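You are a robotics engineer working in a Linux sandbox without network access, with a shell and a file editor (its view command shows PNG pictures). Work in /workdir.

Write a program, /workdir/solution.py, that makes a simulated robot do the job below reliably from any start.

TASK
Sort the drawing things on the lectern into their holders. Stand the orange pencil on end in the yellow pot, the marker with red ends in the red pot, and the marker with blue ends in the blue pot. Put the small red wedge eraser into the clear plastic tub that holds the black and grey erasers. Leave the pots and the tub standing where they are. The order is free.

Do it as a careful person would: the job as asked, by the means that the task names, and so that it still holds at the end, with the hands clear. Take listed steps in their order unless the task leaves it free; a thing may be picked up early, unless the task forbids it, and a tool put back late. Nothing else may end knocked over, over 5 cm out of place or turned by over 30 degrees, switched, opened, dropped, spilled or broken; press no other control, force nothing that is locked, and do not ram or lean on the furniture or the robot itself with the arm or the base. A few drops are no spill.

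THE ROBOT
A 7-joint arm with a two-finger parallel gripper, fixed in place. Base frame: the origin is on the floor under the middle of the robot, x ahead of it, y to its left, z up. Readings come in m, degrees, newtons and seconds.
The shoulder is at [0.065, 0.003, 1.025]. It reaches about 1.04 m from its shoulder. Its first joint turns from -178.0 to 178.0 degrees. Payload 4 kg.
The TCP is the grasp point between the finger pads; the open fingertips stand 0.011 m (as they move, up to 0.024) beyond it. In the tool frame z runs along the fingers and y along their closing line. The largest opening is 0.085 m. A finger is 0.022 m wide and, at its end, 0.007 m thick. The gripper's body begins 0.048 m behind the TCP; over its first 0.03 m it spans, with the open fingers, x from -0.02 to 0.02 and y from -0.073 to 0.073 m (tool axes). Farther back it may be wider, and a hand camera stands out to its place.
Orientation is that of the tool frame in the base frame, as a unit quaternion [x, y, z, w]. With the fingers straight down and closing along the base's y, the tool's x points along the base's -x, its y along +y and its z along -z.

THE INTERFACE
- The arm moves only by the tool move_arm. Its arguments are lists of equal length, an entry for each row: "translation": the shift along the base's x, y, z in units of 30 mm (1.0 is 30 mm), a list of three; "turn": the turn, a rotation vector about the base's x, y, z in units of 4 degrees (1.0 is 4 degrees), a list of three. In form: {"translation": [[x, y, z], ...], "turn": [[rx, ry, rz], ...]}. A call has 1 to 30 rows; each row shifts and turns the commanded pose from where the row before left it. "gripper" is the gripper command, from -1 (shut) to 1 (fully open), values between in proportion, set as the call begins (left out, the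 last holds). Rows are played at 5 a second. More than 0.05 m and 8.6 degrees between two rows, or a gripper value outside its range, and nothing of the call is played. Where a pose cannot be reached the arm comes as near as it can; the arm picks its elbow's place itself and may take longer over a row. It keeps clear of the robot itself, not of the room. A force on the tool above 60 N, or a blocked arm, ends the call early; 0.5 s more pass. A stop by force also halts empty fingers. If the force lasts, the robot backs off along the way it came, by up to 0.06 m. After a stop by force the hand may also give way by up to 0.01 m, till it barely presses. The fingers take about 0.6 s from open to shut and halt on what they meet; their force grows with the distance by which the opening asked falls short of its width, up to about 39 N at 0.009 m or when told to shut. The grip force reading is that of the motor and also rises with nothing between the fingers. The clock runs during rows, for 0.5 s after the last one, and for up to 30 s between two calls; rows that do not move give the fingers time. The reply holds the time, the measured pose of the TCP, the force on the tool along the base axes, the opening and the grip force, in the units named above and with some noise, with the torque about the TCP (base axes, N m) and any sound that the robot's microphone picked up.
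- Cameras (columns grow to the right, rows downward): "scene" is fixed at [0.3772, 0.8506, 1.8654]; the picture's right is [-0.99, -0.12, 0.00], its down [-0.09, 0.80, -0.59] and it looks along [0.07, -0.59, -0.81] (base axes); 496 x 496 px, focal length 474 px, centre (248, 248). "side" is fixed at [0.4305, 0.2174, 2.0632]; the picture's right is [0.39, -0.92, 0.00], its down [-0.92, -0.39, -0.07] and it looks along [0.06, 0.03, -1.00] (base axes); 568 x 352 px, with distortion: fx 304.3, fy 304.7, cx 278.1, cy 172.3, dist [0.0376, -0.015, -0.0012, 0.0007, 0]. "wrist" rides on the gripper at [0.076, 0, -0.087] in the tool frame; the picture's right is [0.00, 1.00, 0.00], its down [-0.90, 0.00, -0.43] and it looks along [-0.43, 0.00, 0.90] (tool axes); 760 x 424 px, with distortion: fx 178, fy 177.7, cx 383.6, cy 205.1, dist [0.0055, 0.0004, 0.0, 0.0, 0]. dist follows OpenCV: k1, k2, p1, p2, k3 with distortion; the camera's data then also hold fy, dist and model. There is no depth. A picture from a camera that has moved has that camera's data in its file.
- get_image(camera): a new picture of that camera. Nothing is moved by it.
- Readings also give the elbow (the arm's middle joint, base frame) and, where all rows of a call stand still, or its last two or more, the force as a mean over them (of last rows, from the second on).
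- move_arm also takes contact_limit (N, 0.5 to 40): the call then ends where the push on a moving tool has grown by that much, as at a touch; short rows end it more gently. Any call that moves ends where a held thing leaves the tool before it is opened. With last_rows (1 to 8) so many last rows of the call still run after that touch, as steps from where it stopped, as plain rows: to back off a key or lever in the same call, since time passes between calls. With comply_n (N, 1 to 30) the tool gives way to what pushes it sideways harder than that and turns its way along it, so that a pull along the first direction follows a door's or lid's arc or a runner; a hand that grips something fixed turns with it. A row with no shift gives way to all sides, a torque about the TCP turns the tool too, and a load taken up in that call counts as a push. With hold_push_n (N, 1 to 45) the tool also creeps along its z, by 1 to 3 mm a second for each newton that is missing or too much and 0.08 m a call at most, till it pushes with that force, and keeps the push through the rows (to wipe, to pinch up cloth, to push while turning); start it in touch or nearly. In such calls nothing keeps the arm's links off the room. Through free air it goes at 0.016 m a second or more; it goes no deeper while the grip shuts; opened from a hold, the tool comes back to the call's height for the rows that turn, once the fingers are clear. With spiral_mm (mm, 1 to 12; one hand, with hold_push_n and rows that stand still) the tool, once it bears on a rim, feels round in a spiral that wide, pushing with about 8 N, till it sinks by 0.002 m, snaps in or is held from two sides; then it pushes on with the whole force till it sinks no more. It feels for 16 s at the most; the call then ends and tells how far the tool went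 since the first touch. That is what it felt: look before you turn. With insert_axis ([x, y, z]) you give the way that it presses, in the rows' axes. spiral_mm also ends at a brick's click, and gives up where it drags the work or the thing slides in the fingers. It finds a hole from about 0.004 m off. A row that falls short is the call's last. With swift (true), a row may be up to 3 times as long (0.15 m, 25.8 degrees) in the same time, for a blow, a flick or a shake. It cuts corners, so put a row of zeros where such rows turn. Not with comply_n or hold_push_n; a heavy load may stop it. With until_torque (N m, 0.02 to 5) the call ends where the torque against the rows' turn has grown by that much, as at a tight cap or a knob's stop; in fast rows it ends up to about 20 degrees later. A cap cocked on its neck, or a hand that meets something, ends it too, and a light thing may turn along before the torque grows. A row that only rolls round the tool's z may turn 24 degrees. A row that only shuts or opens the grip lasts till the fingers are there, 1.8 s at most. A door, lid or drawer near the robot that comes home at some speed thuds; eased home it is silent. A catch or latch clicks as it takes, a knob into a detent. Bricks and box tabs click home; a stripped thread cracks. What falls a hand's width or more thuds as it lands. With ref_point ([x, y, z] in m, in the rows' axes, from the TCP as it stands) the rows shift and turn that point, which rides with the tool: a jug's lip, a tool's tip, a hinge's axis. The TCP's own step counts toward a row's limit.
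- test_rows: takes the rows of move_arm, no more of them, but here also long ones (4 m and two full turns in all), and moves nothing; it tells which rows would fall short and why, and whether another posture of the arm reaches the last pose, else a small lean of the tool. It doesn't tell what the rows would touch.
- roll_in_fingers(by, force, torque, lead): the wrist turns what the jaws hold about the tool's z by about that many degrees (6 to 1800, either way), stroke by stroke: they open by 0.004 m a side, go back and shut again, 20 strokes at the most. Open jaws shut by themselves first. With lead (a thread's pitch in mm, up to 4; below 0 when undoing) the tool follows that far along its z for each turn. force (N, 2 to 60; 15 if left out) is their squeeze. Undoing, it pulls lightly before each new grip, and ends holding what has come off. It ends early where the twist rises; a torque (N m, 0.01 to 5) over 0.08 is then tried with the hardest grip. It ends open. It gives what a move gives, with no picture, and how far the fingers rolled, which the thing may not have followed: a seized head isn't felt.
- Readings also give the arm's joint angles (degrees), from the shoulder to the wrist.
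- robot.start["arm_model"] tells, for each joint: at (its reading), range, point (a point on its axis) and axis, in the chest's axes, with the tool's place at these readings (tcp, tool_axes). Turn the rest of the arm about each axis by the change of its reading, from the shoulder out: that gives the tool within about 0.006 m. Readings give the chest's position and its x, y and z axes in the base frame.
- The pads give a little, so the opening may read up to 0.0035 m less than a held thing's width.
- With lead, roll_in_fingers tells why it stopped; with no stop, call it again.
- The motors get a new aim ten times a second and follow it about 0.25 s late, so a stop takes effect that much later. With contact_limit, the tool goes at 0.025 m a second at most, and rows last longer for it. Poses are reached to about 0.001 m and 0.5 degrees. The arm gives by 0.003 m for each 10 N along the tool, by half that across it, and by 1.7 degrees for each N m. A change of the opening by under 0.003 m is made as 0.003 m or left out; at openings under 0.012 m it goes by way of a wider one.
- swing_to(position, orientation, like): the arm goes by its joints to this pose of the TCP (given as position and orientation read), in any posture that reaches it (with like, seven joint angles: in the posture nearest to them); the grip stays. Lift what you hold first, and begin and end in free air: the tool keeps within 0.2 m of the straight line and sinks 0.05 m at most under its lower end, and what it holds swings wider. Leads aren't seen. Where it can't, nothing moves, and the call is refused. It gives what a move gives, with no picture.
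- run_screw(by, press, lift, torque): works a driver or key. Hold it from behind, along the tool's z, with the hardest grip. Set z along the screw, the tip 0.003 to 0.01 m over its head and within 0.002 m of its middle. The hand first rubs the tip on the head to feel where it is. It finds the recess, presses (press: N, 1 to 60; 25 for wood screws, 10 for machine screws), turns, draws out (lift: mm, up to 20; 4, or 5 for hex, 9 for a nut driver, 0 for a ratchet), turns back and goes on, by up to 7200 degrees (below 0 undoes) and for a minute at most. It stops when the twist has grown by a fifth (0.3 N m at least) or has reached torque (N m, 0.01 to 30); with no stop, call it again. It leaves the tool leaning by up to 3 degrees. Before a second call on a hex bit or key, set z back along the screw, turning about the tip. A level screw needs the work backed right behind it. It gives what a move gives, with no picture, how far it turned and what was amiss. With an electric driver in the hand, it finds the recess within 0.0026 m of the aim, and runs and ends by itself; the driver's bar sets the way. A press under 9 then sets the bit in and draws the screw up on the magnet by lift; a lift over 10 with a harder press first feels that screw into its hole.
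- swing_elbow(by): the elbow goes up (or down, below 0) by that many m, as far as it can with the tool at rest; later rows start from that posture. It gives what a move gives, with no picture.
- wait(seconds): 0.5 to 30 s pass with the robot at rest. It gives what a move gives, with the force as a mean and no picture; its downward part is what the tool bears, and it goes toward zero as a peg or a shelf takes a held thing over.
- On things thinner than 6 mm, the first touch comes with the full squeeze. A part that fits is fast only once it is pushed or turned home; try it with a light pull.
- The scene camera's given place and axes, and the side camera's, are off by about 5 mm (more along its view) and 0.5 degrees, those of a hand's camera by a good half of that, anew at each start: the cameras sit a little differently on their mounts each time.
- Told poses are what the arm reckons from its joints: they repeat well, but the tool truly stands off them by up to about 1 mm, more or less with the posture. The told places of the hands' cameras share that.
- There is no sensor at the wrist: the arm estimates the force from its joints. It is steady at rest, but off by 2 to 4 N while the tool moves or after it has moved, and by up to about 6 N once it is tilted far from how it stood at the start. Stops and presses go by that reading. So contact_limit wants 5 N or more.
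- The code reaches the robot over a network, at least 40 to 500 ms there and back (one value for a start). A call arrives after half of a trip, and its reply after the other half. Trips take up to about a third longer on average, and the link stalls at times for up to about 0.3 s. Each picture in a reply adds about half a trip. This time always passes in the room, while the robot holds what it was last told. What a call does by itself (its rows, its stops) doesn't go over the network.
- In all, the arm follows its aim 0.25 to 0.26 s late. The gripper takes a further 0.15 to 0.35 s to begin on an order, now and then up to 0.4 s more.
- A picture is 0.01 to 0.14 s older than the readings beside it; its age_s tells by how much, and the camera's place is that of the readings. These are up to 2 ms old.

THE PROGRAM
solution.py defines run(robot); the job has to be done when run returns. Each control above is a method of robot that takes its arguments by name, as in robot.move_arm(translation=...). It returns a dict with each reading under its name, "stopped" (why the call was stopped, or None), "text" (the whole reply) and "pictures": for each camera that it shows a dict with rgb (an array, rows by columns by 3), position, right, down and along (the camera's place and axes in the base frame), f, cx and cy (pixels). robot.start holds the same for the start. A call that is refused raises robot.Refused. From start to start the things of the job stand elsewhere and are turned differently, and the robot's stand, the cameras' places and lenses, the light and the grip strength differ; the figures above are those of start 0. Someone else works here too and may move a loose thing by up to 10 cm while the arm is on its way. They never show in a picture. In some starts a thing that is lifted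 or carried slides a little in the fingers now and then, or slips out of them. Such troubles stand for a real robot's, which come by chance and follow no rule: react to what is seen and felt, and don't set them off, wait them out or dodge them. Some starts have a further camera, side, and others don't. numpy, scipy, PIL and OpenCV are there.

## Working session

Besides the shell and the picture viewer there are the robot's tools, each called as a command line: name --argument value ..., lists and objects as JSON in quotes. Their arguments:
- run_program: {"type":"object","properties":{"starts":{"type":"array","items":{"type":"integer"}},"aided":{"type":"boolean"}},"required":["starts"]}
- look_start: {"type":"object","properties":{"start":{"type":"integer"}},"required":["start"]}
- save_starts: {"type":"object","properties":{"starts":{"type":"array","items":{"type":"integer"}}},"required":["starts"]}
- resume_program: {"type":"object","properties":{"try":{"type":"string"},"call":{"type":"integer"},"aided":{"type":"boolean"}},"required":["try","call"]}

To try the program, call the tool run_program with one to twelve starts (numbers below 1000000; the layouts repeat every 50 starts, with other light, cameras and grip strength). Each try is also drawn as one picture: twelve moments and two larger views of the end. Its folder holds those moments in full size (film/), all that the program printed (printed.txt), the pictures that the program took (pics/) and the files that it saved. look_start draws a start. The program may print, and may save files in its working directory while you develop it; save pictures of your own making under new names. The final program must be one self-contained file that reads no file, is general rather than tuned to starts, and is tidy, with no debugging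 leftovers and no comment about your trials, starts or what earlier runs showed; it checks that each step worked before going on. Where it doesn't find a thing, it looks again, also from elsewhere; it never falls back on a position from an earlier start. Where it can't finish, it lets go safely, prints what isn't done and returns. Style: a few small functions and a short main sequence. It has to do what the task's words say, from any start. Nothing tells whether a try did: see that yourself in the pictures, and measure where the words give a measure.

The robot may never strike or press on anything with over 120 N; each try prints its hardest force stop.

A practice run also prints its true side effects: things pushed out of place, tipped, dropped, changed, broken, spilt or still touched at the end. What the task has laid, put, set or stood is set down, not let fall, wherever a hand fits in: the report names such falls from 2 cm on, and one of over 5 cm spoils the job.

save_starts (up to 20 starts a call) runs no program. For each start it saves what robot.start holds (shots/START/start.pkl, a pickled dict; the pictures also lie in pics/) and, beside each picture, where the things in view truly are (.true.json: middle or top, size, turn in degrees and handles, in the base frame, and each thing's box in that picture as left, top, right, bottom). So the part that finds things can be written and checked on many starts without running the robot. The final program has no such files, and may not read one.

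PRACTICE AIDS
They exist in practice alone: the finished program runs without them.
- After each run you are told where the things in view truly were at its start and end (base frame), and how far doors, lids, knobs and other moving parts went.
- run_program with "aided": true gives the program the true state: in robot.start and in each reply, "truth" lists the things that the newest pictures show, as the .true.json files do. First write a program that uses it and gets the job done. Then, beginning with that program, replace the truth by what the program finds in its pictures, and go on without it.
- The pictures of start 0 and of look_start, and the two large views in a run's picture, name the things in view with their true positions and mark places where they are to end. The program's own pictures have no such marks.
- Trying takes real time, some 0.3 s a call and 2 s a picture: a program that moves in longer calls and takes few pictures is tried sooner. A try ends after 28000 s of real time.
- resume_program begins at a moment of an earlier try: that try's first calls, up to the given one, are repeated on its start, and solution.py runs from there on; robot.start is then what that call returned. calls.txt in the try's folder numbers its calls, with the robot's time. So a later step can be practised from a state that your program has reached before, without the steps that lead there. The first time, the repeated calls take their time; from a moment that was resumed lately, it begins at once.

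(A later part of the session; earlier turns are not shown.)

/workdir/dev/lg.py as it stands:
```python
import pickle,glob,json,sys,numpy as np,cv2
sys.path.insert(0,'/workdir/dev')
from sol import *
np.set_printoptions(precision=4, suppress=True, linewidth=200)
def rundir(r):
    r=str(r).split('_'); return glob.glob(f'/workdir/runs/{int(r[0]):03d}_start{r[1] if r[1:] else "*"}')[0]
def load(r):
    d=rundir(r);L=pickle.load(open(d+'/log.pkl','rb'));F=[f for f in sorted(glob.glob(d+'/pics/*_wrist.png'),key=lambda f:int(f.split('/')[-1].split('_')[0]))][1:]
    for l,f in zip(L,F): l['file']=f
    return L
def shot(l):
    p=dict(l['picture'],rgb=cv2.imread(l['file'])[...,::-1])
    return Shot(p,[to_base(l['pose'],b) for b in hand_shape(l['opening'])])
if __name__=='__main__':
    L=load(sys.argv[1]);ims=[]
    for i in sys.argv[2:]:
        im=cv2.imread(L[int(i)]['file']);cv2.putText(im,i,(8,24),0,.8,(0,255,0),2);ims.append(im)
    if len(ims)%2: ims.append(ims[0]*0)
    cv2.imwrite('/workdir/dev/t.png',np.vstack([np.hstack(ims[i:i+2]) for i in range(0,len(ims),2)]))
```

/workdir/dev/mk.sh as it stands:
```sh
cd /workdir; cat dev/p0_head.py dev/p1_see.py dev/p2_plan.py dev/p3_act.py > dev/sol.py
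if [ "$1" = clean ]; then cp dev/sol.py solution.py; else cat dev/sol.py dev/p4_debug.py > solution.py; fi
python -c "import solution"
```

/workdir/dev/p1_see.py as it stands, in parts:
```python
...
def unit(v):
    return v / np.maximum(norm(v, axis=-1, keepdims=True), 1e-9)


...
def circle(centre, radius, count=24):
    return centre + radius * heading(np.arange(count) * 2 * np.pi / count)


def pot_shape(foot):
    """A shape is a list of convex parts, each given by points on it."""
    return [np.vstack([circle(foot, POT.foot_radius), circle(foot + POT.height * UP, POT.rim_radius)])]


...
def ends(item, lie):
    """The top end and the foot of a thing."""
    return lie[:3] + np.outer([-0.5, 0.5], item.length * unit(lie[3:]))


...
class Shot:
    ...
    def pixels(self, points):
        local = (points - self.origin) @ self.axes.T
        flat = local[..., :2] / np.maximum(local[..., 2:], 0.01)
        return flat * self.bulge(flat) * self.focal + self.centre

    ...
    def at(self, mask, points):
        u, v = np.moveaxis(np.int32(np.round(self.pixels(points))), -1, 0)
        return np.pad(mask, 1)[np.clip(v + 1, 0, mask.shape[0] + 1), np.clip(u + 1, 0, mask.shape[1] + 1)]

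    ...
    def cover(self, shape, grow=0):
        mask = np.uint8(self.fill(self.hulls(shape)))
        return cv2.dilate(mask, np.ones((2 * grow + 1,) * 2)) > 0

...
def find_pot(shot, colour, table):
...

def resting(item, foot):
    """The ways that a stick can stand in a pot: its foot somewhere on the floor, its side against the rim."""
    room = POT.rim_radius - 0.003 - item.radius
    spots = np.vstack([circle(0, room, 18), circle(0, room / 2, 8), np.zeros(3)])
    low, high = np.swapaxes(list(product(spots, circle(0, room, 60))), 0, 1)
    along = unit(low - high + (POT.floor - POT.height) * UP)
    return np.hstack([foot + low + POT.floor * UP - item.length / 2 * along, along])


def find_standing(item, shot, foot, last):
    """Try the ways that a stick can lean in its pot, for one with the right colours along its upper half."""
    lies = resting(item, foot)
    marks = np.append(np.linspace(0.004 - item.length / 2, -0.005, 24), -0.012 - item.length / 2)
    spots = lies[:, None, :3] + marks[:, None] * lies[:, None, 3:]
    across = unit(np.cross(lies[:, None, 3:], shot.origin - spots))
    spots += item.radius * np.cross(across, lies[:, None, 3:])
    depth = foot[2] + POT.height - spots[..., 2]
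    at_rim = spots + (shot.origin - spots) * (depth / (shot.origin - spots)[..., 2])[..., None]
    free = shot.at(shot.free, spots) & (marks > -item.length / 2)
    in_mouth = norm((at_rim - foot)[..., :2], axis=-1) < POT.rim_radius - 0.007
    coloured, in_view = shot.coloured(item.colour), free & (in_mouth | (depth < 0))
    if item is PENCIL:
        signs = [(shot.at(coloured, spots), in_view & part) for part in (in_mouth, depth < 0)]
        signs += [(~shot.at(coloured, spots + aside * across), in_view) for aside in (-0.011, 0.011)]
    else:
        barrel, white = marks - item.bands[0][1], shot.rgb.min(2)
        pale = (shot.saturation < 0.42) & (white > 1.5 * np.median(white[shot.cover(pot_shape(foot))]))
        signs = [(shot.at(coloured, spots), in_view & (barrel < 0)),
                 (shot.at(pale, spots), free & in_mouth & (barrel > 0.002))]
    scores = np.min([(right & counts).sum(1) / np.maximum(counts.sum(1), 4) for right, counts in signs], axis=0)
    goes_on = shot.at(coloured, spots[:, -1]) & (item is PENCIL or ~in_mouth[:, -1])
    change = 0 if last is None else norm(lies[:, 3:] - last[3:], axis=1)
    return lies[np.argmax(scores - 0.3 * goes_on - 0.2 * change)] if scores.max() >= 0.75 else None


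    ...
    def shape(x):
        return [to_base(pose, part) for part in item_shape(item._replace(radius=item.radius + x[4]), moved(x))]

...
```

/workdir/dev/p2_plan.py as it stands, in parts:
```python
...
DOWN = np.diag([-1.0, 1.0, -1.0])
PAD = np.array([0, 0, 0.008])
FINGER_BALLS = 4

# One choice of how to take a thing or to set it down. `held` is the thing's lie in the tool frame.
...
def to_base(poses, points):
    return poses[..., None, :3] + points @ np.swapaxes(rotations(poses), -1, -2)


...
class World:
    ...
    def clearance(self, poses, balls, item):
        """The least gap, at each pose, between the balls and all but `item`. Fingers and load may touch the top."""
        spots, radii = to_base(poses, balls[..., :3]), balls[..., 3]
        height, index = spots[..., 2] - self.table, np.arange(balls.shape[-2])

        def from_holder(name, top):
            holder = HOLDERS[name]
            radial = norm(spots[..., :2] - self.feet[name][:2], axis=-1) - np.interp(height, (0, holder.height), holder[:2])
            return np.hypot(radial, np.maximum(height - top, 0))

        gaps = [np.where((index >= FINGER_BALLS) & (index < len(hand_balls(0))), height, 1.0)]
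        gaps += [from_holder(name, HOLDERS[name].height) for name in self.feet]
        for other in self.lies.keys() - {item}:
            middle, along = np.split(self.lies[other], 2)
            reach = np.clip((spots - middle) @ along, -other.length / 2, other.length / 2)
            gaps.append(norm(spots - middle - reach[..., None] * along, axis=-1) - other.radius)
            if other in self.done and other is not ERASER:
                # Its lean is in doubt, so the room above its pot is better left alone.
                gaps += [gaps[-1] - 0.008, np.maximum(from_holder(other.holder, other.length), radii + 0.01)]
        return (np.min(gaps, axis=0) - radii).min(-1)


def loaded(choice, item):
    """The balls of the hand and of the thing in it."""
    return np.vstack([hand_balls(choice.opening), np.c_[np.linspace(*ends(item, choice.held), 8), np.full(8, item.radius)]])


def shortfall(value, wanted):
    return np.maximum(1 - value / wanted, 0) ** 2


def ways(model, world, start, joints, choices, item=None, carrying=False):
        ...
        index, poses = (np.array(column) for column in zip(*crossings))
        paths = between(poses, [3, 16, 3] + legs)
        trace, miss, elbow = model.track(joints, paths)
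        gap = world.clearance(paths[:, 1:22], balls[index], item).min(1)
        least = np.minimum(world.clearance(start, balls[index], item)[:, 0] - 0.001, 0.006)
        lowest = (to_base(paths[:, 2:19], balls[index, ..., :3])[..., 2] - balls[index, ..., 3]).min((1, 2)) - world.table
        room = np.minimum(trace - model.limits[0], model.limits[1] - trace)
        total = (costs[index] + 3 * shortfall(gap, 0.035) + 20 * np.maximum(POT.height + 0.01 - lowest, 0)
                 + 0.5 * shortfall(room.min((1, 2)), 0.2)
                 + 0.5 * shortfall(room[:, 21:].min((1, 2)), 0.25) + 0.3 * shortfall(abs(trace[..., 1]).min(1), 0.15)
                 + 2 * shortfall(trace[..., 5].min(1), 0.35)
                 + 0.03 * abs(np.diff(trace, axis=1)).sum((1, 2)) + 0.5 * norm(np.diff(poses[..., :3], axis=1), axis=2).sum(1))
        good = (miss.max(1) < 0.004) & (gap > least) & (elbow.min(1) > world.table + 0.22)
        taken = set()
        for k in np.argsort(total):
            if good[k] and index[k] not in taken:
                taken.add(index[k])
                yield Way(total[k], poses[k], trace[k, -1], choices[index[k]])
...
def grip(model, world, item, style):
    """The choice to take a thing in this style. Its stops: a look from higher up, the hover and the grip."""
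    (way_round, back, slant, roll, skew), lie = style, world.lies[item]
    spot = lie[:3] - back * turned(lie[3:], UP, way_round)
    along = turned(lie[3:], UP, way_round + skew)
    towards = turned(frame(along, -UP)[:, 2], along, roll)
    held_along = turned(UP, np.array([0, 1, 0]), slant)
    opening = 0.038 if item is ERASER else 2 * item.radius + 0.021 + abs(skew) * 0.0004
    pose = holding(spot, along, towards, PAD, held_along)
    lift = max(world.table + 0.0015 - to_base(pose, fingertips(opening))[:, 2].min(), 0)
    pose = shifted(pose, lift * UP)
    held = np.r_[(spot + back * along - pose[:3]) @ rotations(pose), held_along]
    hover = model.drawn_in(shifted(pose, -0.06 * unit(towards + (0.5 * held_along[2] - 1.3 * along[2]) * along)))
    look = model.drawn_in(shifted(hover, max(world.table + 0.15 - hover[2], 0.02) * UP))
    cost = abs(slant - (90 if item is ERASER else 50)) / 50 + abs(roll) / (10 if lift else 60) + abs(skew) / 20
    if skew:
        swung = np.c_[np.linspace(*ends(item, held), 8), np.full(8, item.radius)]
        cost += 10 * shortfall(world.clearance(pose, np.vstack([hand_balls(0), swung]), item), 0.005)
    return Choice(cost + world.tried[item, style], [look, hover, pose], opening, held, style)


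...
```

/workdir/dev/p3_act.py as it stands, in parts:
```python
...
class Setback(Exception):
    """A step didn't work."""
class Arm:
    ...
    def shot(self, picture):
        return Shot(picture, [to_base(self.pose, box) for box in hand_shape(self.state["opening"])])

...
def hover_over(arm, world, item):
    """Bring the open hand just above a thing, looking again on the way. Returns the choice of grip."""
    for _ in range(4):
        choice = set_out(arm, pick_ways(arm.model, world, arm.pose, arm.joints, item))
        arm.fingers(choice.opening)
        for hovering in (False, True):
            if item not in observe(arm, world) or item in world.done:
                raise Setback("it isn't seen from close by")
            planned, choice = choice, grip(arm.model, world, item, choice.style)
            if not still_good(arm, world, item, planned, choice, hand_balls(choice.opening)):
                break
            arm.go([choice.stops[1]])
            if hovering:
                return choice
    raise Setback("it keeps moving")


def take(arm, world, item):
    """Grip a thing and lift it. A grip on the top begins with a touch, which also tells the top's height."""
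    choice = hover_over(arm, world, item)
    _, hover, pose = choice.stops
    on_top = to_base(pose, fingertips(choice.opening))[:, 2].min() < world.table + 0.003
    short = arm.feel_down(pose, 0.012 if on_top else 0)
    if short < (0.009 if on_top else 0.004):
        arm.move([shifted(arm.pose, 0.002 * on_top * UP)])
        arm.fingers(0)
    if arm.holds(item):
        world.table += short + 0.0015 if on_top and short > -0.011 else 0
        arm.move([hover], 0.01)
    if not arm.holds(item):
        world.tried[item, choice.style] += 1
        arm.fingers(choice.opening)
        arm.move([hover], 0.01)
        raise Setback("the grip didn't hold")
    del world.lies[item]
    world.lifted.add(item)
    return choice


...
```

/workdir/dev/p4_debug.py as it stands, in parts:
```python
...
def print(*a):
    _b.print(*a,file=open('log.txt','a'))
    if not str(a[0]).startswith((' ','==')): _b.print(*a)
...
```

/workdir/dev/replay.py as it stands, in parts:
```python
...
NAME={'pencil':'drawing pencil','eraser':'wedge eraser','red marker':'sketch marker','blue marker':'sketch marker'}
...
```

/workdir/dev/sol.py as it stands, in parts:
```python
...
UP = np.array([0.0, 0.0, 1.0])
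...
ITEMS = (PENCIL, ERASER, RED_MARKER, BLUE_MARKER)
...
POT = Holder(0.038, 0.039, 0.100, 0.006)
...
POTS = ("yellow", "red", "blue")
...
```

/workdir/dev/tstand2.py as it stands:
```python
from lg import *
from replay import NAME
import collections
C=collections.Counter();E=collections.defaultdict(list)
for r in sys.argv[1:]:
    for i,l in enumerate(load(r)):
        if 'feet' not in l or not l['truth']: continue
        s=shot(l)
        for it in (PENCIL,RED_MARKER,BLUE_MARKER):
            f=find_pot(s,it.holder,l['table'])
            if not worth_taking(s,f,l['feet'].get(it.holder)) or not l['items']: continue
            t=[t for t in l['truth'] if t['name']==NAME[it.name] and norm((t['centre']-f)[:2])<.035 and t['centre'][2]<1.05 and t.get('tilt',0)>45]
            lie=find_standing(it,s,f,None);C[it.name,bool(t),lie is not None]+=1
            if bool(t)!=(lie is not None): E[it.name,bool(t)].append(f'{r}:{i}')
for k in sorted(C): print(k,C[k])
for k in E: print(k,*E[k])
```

View /workdir/dev/t2.png

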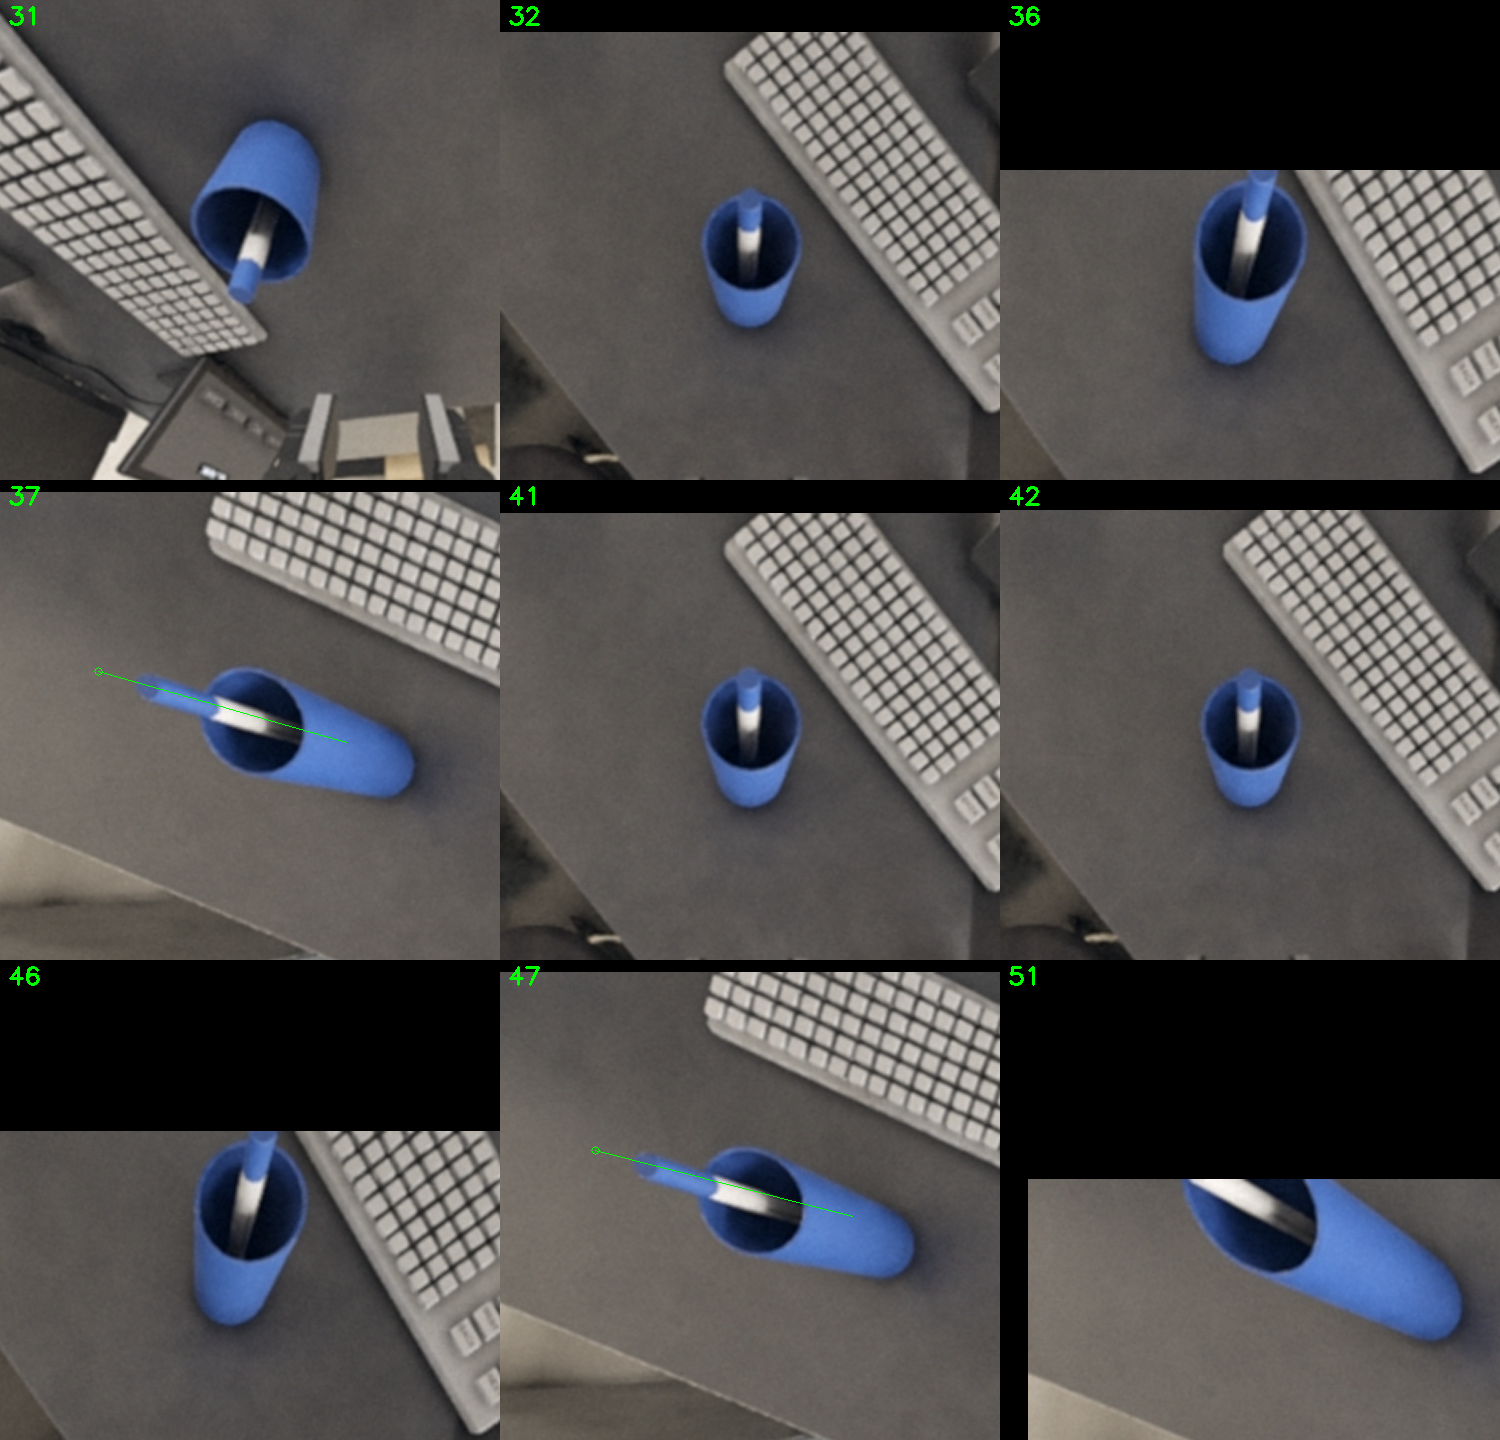

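```bash
cd /workdir/dev; python - <<'EOF'
s=open('p1_see.py').read()
s=s.replace("(shot.at(pale, spots), free & in_mouth & (barrel > 0.002))]","(shot.at(pale, spots), in_view & (barrel > 0.002) & (barrel < 0.02))]")
open('p1_see.py','w').write(s)

s=open('p2_plan.py').read()
s=s.replace('''                 + 0.5 * shortfall(room.min((1, 2)), 0.2)
''','''                 + 0.5 * shortfall(room.min((1, 2)), 0.2) + 4 * shortfall(room.min((1, 2)), 0.04)
''')
s=s.replace('''PAD = np.array([0, 0, 0.008])
''','''PAD = np.array([0, 0, 0.008])
CAMERA = np.array([0.076, 0, -0.087])
''')
s=s.replace('''def loaded(''','''    def hidden(self, poses, points):
        """Whether a pot stands between the wrist camera, at any of the poses, and any of the points."""
        eyes = to_base(np.array(poses), CAMERA[None])
        at_rim = points + (eyes - points) * ((self.table + POT.height - points[:, 2]) / (eyes - points)[..., 2])[..., None]
        sights = np.linspace(np.broadcast_to(points, at_rim.shape), at_rim, 4)[..., None, :2]
        feet = np.reshape([self.feet[name][:2] for name in POTS if name in self.feet], (-1, 2))
        return (norm(sights - feet, axis=-1) < POT.rim_radius + 0.012).any()


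def loaded(''').replace('''- radii).min(-1)


    def hidden''','''- radii).min(-1)

    def hidden''')
s=s.replace('''    if skew:
        swung''','''    cost += 2 * world.hidden([look, hover], ends(item, lie))
    if skew:
        swung''')
open('p2_plan.py','w').write(s)

s=open('p3_act.py').read()
s=s.replace('''                raise Setback("it isn't seen from close by")
''','''                world.tried[item, choice.style] += 1
                raise Setback("it isn't seen from close by")
''')
open('p3_act.py','w').write(s)
EOF
sh mk.sh; cat > moved.py <<'EOF'
from lg import *
for r in sys.argv[1:]:
    last={}
    for i,l in enumerate(load(r)):
        for t in l['truth'] or []:
            n=t['name']
            if n not in('drawing pencil','sketch marker','brush pot','plastic tub','wedge eraser'): continue
            c=np.array(t['centre']);old=last.setdefault(n,[])
            flat=(n=='sketch marker' and c[2]<.96) or (n=='wedge eraser' and c[2]<.952) or n in('brush pot','plastic tub') or (n=='drawing pencil' and c[2]<.99)
            if flat and not any(norm(c-o)<.006 for o in old):
                old.append(c)
                if len(old)>{'sketch marker':2,'brush pot':3}.get(n,1): print(r,i,n,c,old)
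EOF
R="7_0 7_1 7_2 7_3 7_4 7_5 8_6 8_7 8_8 8_9 8_10 8_11 8_12 8_13"; python moved.py $R; python tstand2.py $R
```

```text
('blue marker', False, False) 104
('blue marker', False, True) 1
('blue marker', True, False) 36
('blue marker', True, True) 33
('pencil', False, False) 57
('pencil', True, False) 12
('pencil', True, True) 118
('red marker', False, False) 142
('red marker', False, True) 4
('red marker', True, False) 75
('red marker', True, True) 59
('blue marker', True) 7_0:34 7_0:36 7_1:27 7_2:38 7_2:39 8_6:28 8_7:27 8_7:28 8_7:29 8_7:30 8_7:31 8_7:32 8_7:33 8_7:34 8_8:29 8_10:31 8_10:32 8_10:36 8_10:41 8_10:42 8_10:46 8_10:51 8_10:52 8_10:53 8_10:57 8_10:62 8_10:63 8_10:67 8_10:72 8_10:73 8_10:74 8_10:78 8_11:30 8_11:49 8_12:30 8_13:28
('red marker', False) 7_1:2 7_4:14 7_5:20 8_9:9
('pencil', True) 7_2:17 7_2:39 7_3:11 8_7:15 8_8:13 8_8:19 8_9:16 8_10:39 8_10:48 8_10:59 8_12:11 8_13:15
('red marker', True) 7_2:30 7_2:37 7_2:38 7_2:39 7_2:40 7_3:25 7_4:19 7_4:20 7_4:21 7_4:26 7_4:27 8_7:21 8_7:22 8_7:24 8_7:28 8_7:31 8_7:32 8_10:19 8_10:20 8_10:21 8_10:22 8_10:23 8_10:24 8_10:25 8_10:26 8_10:28 8_10:32 8_10:33 8_10:34 8_10:35 8_10:36 8_10:37 8_10:38 8_10:40 8_10:41 8_10:42 8_10:43 8_10:44 8_10:45 8_10:46 8_10:47 8_10:48 8_10:50 8_10:51 8_10:52 8_10:53 8_10:54 8_10:55 8_10:56 8_10:57 8_10:58 8_10:59 8_10:61 8_10:62 8_10:63 8_10:64 8_10:65 8_10:66 8_10:67 8_10:69 8_10:71 8_10:72 8_10:73 8_10:74 8_10:75 8_10:76 8_10:77 8_10:78 8_10:79 8_10:80 8_10:82 8_11:42 8_11:44 8_11:45 8_13:24
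('blue marker', False) 7_5:35
```

```bash
cd /workdir/dev; cat > t7.py <<'EOF'
from lg import *
from replay import NAME
import inspect,sol
src=inspect.getsource(find_standing).replace('    return lies[np','    return lies,scores,goes_on,signs,spots\n    return lies[np');exec(src)
for a in sys.argv[1:]:
    r,i,k=a.split(':');it=ITEMS[int(k)];l=load(r)[int(i)];s=shot(l);f=find_pot(s,it.holder,l['table'])
    t=min([t for t in l['truth'] if t['name']==NAME[it.name]],key=lambda t:norm(t['centre']-f))
    lies,sc,go,signs,spots=find_standing(it,s,f,None)
    d=norm(lies[:,:3]-t['centre'],axis=1);k=np.argmax(np.where(d<.01,sc,-1));j=np.argmax(sc-.3*go)
    for q in(k,j): print(a,d[q].round(3),sc[q].round(2),go[q],[''.join('.' if not c else 'Y' if x else 'n' for x,c in zip(r[q],c[q])) for r,c in signs])
    print(np.int32(s.at(s.rgb.min(2),spots[k])*100),np.int32(s.at(s.saturation,spots[k])*100),np.median(s.rgb.min(2)[s.cover(pot_shape(f))]))
EOF
python t7.py 8_10:32:3 8_10:31:3 8_10:20:2 7_2:37:2
```

```text
8_10:32:3 0.029 0.0 False ['nnnnnYYYY................', '..........nnnnnn.........']
8_10:32:3 0.012 0.17 False ['nnnnnnnYY................', '..........nnnnnY.........']
[29 29 29 28 27 26 25 23 14 11  9  8  8  8  7  6  5  5  4  4  4  3  3  3 22] [ 1  1  2  2  9 31 41 49 64 68 69 70 68 68 69 70 71 71 71 72 72 72 75 74  3] 0.1792197
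8_10:31:3 0.009 0.56 False ['nnnnYYYYY................', '..........nnYYYY.........']
8_10:31:3 0.009 0.56 False ['nnnnYYYYY................', '..........nnYYYY.........']
[23 24 27 29 31 27 24 25 24 22 21 24 38 51 74 75 76 75 76 69 59 49 27 20 53] [ 3 11 28 25 34 45 55 53 57 62 64 57 39 26  7  2  2  2  2  3  3  2  6 10  0] 0.22258249
8_10:20:2 0.01 0.0 False ['nYYYYYYYY................', '..........nnnnnn.........']
8_10:20:2 0.024 0.0 False ['YYYYYYYYY................', '..........nnnnnn.........']
[19 21 28 22 13 11 12  9  9  7  7  6  5  3  3  3  3 11 33 58 73 74 78 76 23] [22 39 50 57 66 65 61 62 61 63 63 60 61 64 63 58 56 28 13  6  9 13  6  9  5] 0.09949347
7_2:37:2 0.03 0.0 False ['YYYYYYYYY................', '..........nnnnnn.........']
7_2:37:2 0.03 0.0 False ['YYYYYYYYY................', '..........nnnnnn.........']
[8 8 8 8 8 8 6 6 6 6 6 6 3 3 3 3 3 3 3 2 3 3 3 3 9] [60 58 58 58 58 58 57 57 57 57 57 57 63 63 63 63 63 63 63 59 57 57 57 57 62] 0.087667525
```

```bash
cd /workdir/dev; python - <<'EOF'
s=open('p1_see.py').read()
a=s.index('def resting(');b=s.index('def find_standing(')
s=s[:a]+'''def resting(item, foot):
    """The ways that a stick can stand in a pot: against the rim, or free and upright."""
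    room = POT.rim_radius - 0.003 - item.radius
    leaning = product([*circle(0, room, 18), *circle(0, room / 2, 8), np.zeros(3)], circle(0, room, 60))
    upright = [(spot, spot) for ring in range(10) for spot in circle(0, room * ring / 9, 6 * ring + 1)]
    low, high = np.swapaxes([*leaning, *upright], 0, 1)
    along = unit(low - high + (POT.floor - POT.height) * UP)
    return np.hstack([foot + low + POT.floor * UP - item.length / 2 * along, along])


'''+s[b:]
open('p1_see.py','w').write(s)
EOF
sh mk.sh; R="7_0 7_1 7_2 7_3 7_4 7_5 8_6 8_7 8_8 8_9 8_10 8_11 8_12 8_13"; python tstand2.py $R
```

```text
('blue marker', False, False) 104
('blue marker', False, True) 1
('blue marker', True, False) 12
('blue marker', True, True) 57
('pencil', False, False) 57
('pencil', True, False) 12
('pencil', True, True) 118
('red marker', False, False) 142
('red marker', False, True) 4
('red marker', True, False) 10
('red marker', True, True) 124
('red marker', False) 7_1:2 7_4:14 7_5:20 8_9:9
('blue marker', True) 7_1:27 7_2:38 7_2:39 8_6:28 8_8:29 8_10:51 8_10:52 8_10:73 8_11:30 8_11:49 8_12:30 8_13:28
('pencil', True) 7_2:17 7_2:39 7_3:11 8_7:15 8_8:13 8_8:19 8_9:16 8_10:39 8_10:48 8_10:59 8_12:11 8_13:15
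('red marker', True) 7_2:37 7_3:25 7_4:20 7_4:21 8_7:24 8_10:28 8_11:42 8_11:44 8_11:45 8_13:24
('blue marker', False) 7_5:35
```

```bash
cd /workdir/dev; cat > tstand.py <<'EOF'
from lg import *
from replay import err,NAME
ims=[]
for a in sys.argv[1:]:
    r,i,k=a.split(':');item=ITEMS[int(k)];l=load(r)[int(i)];s=shot(l);foot=find_pot(s,item.holder,l['table'])
    lie=find_standing(item,s,foot,None);K=2
    im=cv2.resize(cv2.imread(l['file']),None,fx=K,fy=K,interpolation=cv2.INTER_CUBIC)
    if lie is not None:
        p,q=np.int32((s.pixels(ends(item,lie))+.5)*K);cv2.line(im,p,q,(0,255,0),1);cv2.circle(im,p,4,(0,255,0),1)
    c=np.int32(s.pixels(foot+.1*UP)*K)+300;im=np.pad(im,((300,300),(300,300),(0,0)));im=im[max(c[1]-130,0):,max(c[0]-150,0):][:260,:300];im=np.pad(im,((0,260-len(im)),(0,300-im.shape[1]),(0,0))).copy()
    cv2.putText(im,a,(8,24),0,.6,(0,255,0),1);ims.append(im)
while len(ims)%5: ims.append(ims[0]*0)
cv2.imwrite('t.png',np.vstack([np.hstack(ims[i:i+5]) for i in range(0,len(ims),5)]))
EOF
python tstand.py 7_1:2:2 7_4:14:2 7_5:20:2 8_9:9:2 7_5:35:3 7_1:27:3 7_2:38:3 8_6:28:3 8_8:29:3 8_12:30:3 7_2:37:2 7_4:20:2 8_7:24:2 8_11:42:2 8_13:24:2
```

```text
(no output)
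```

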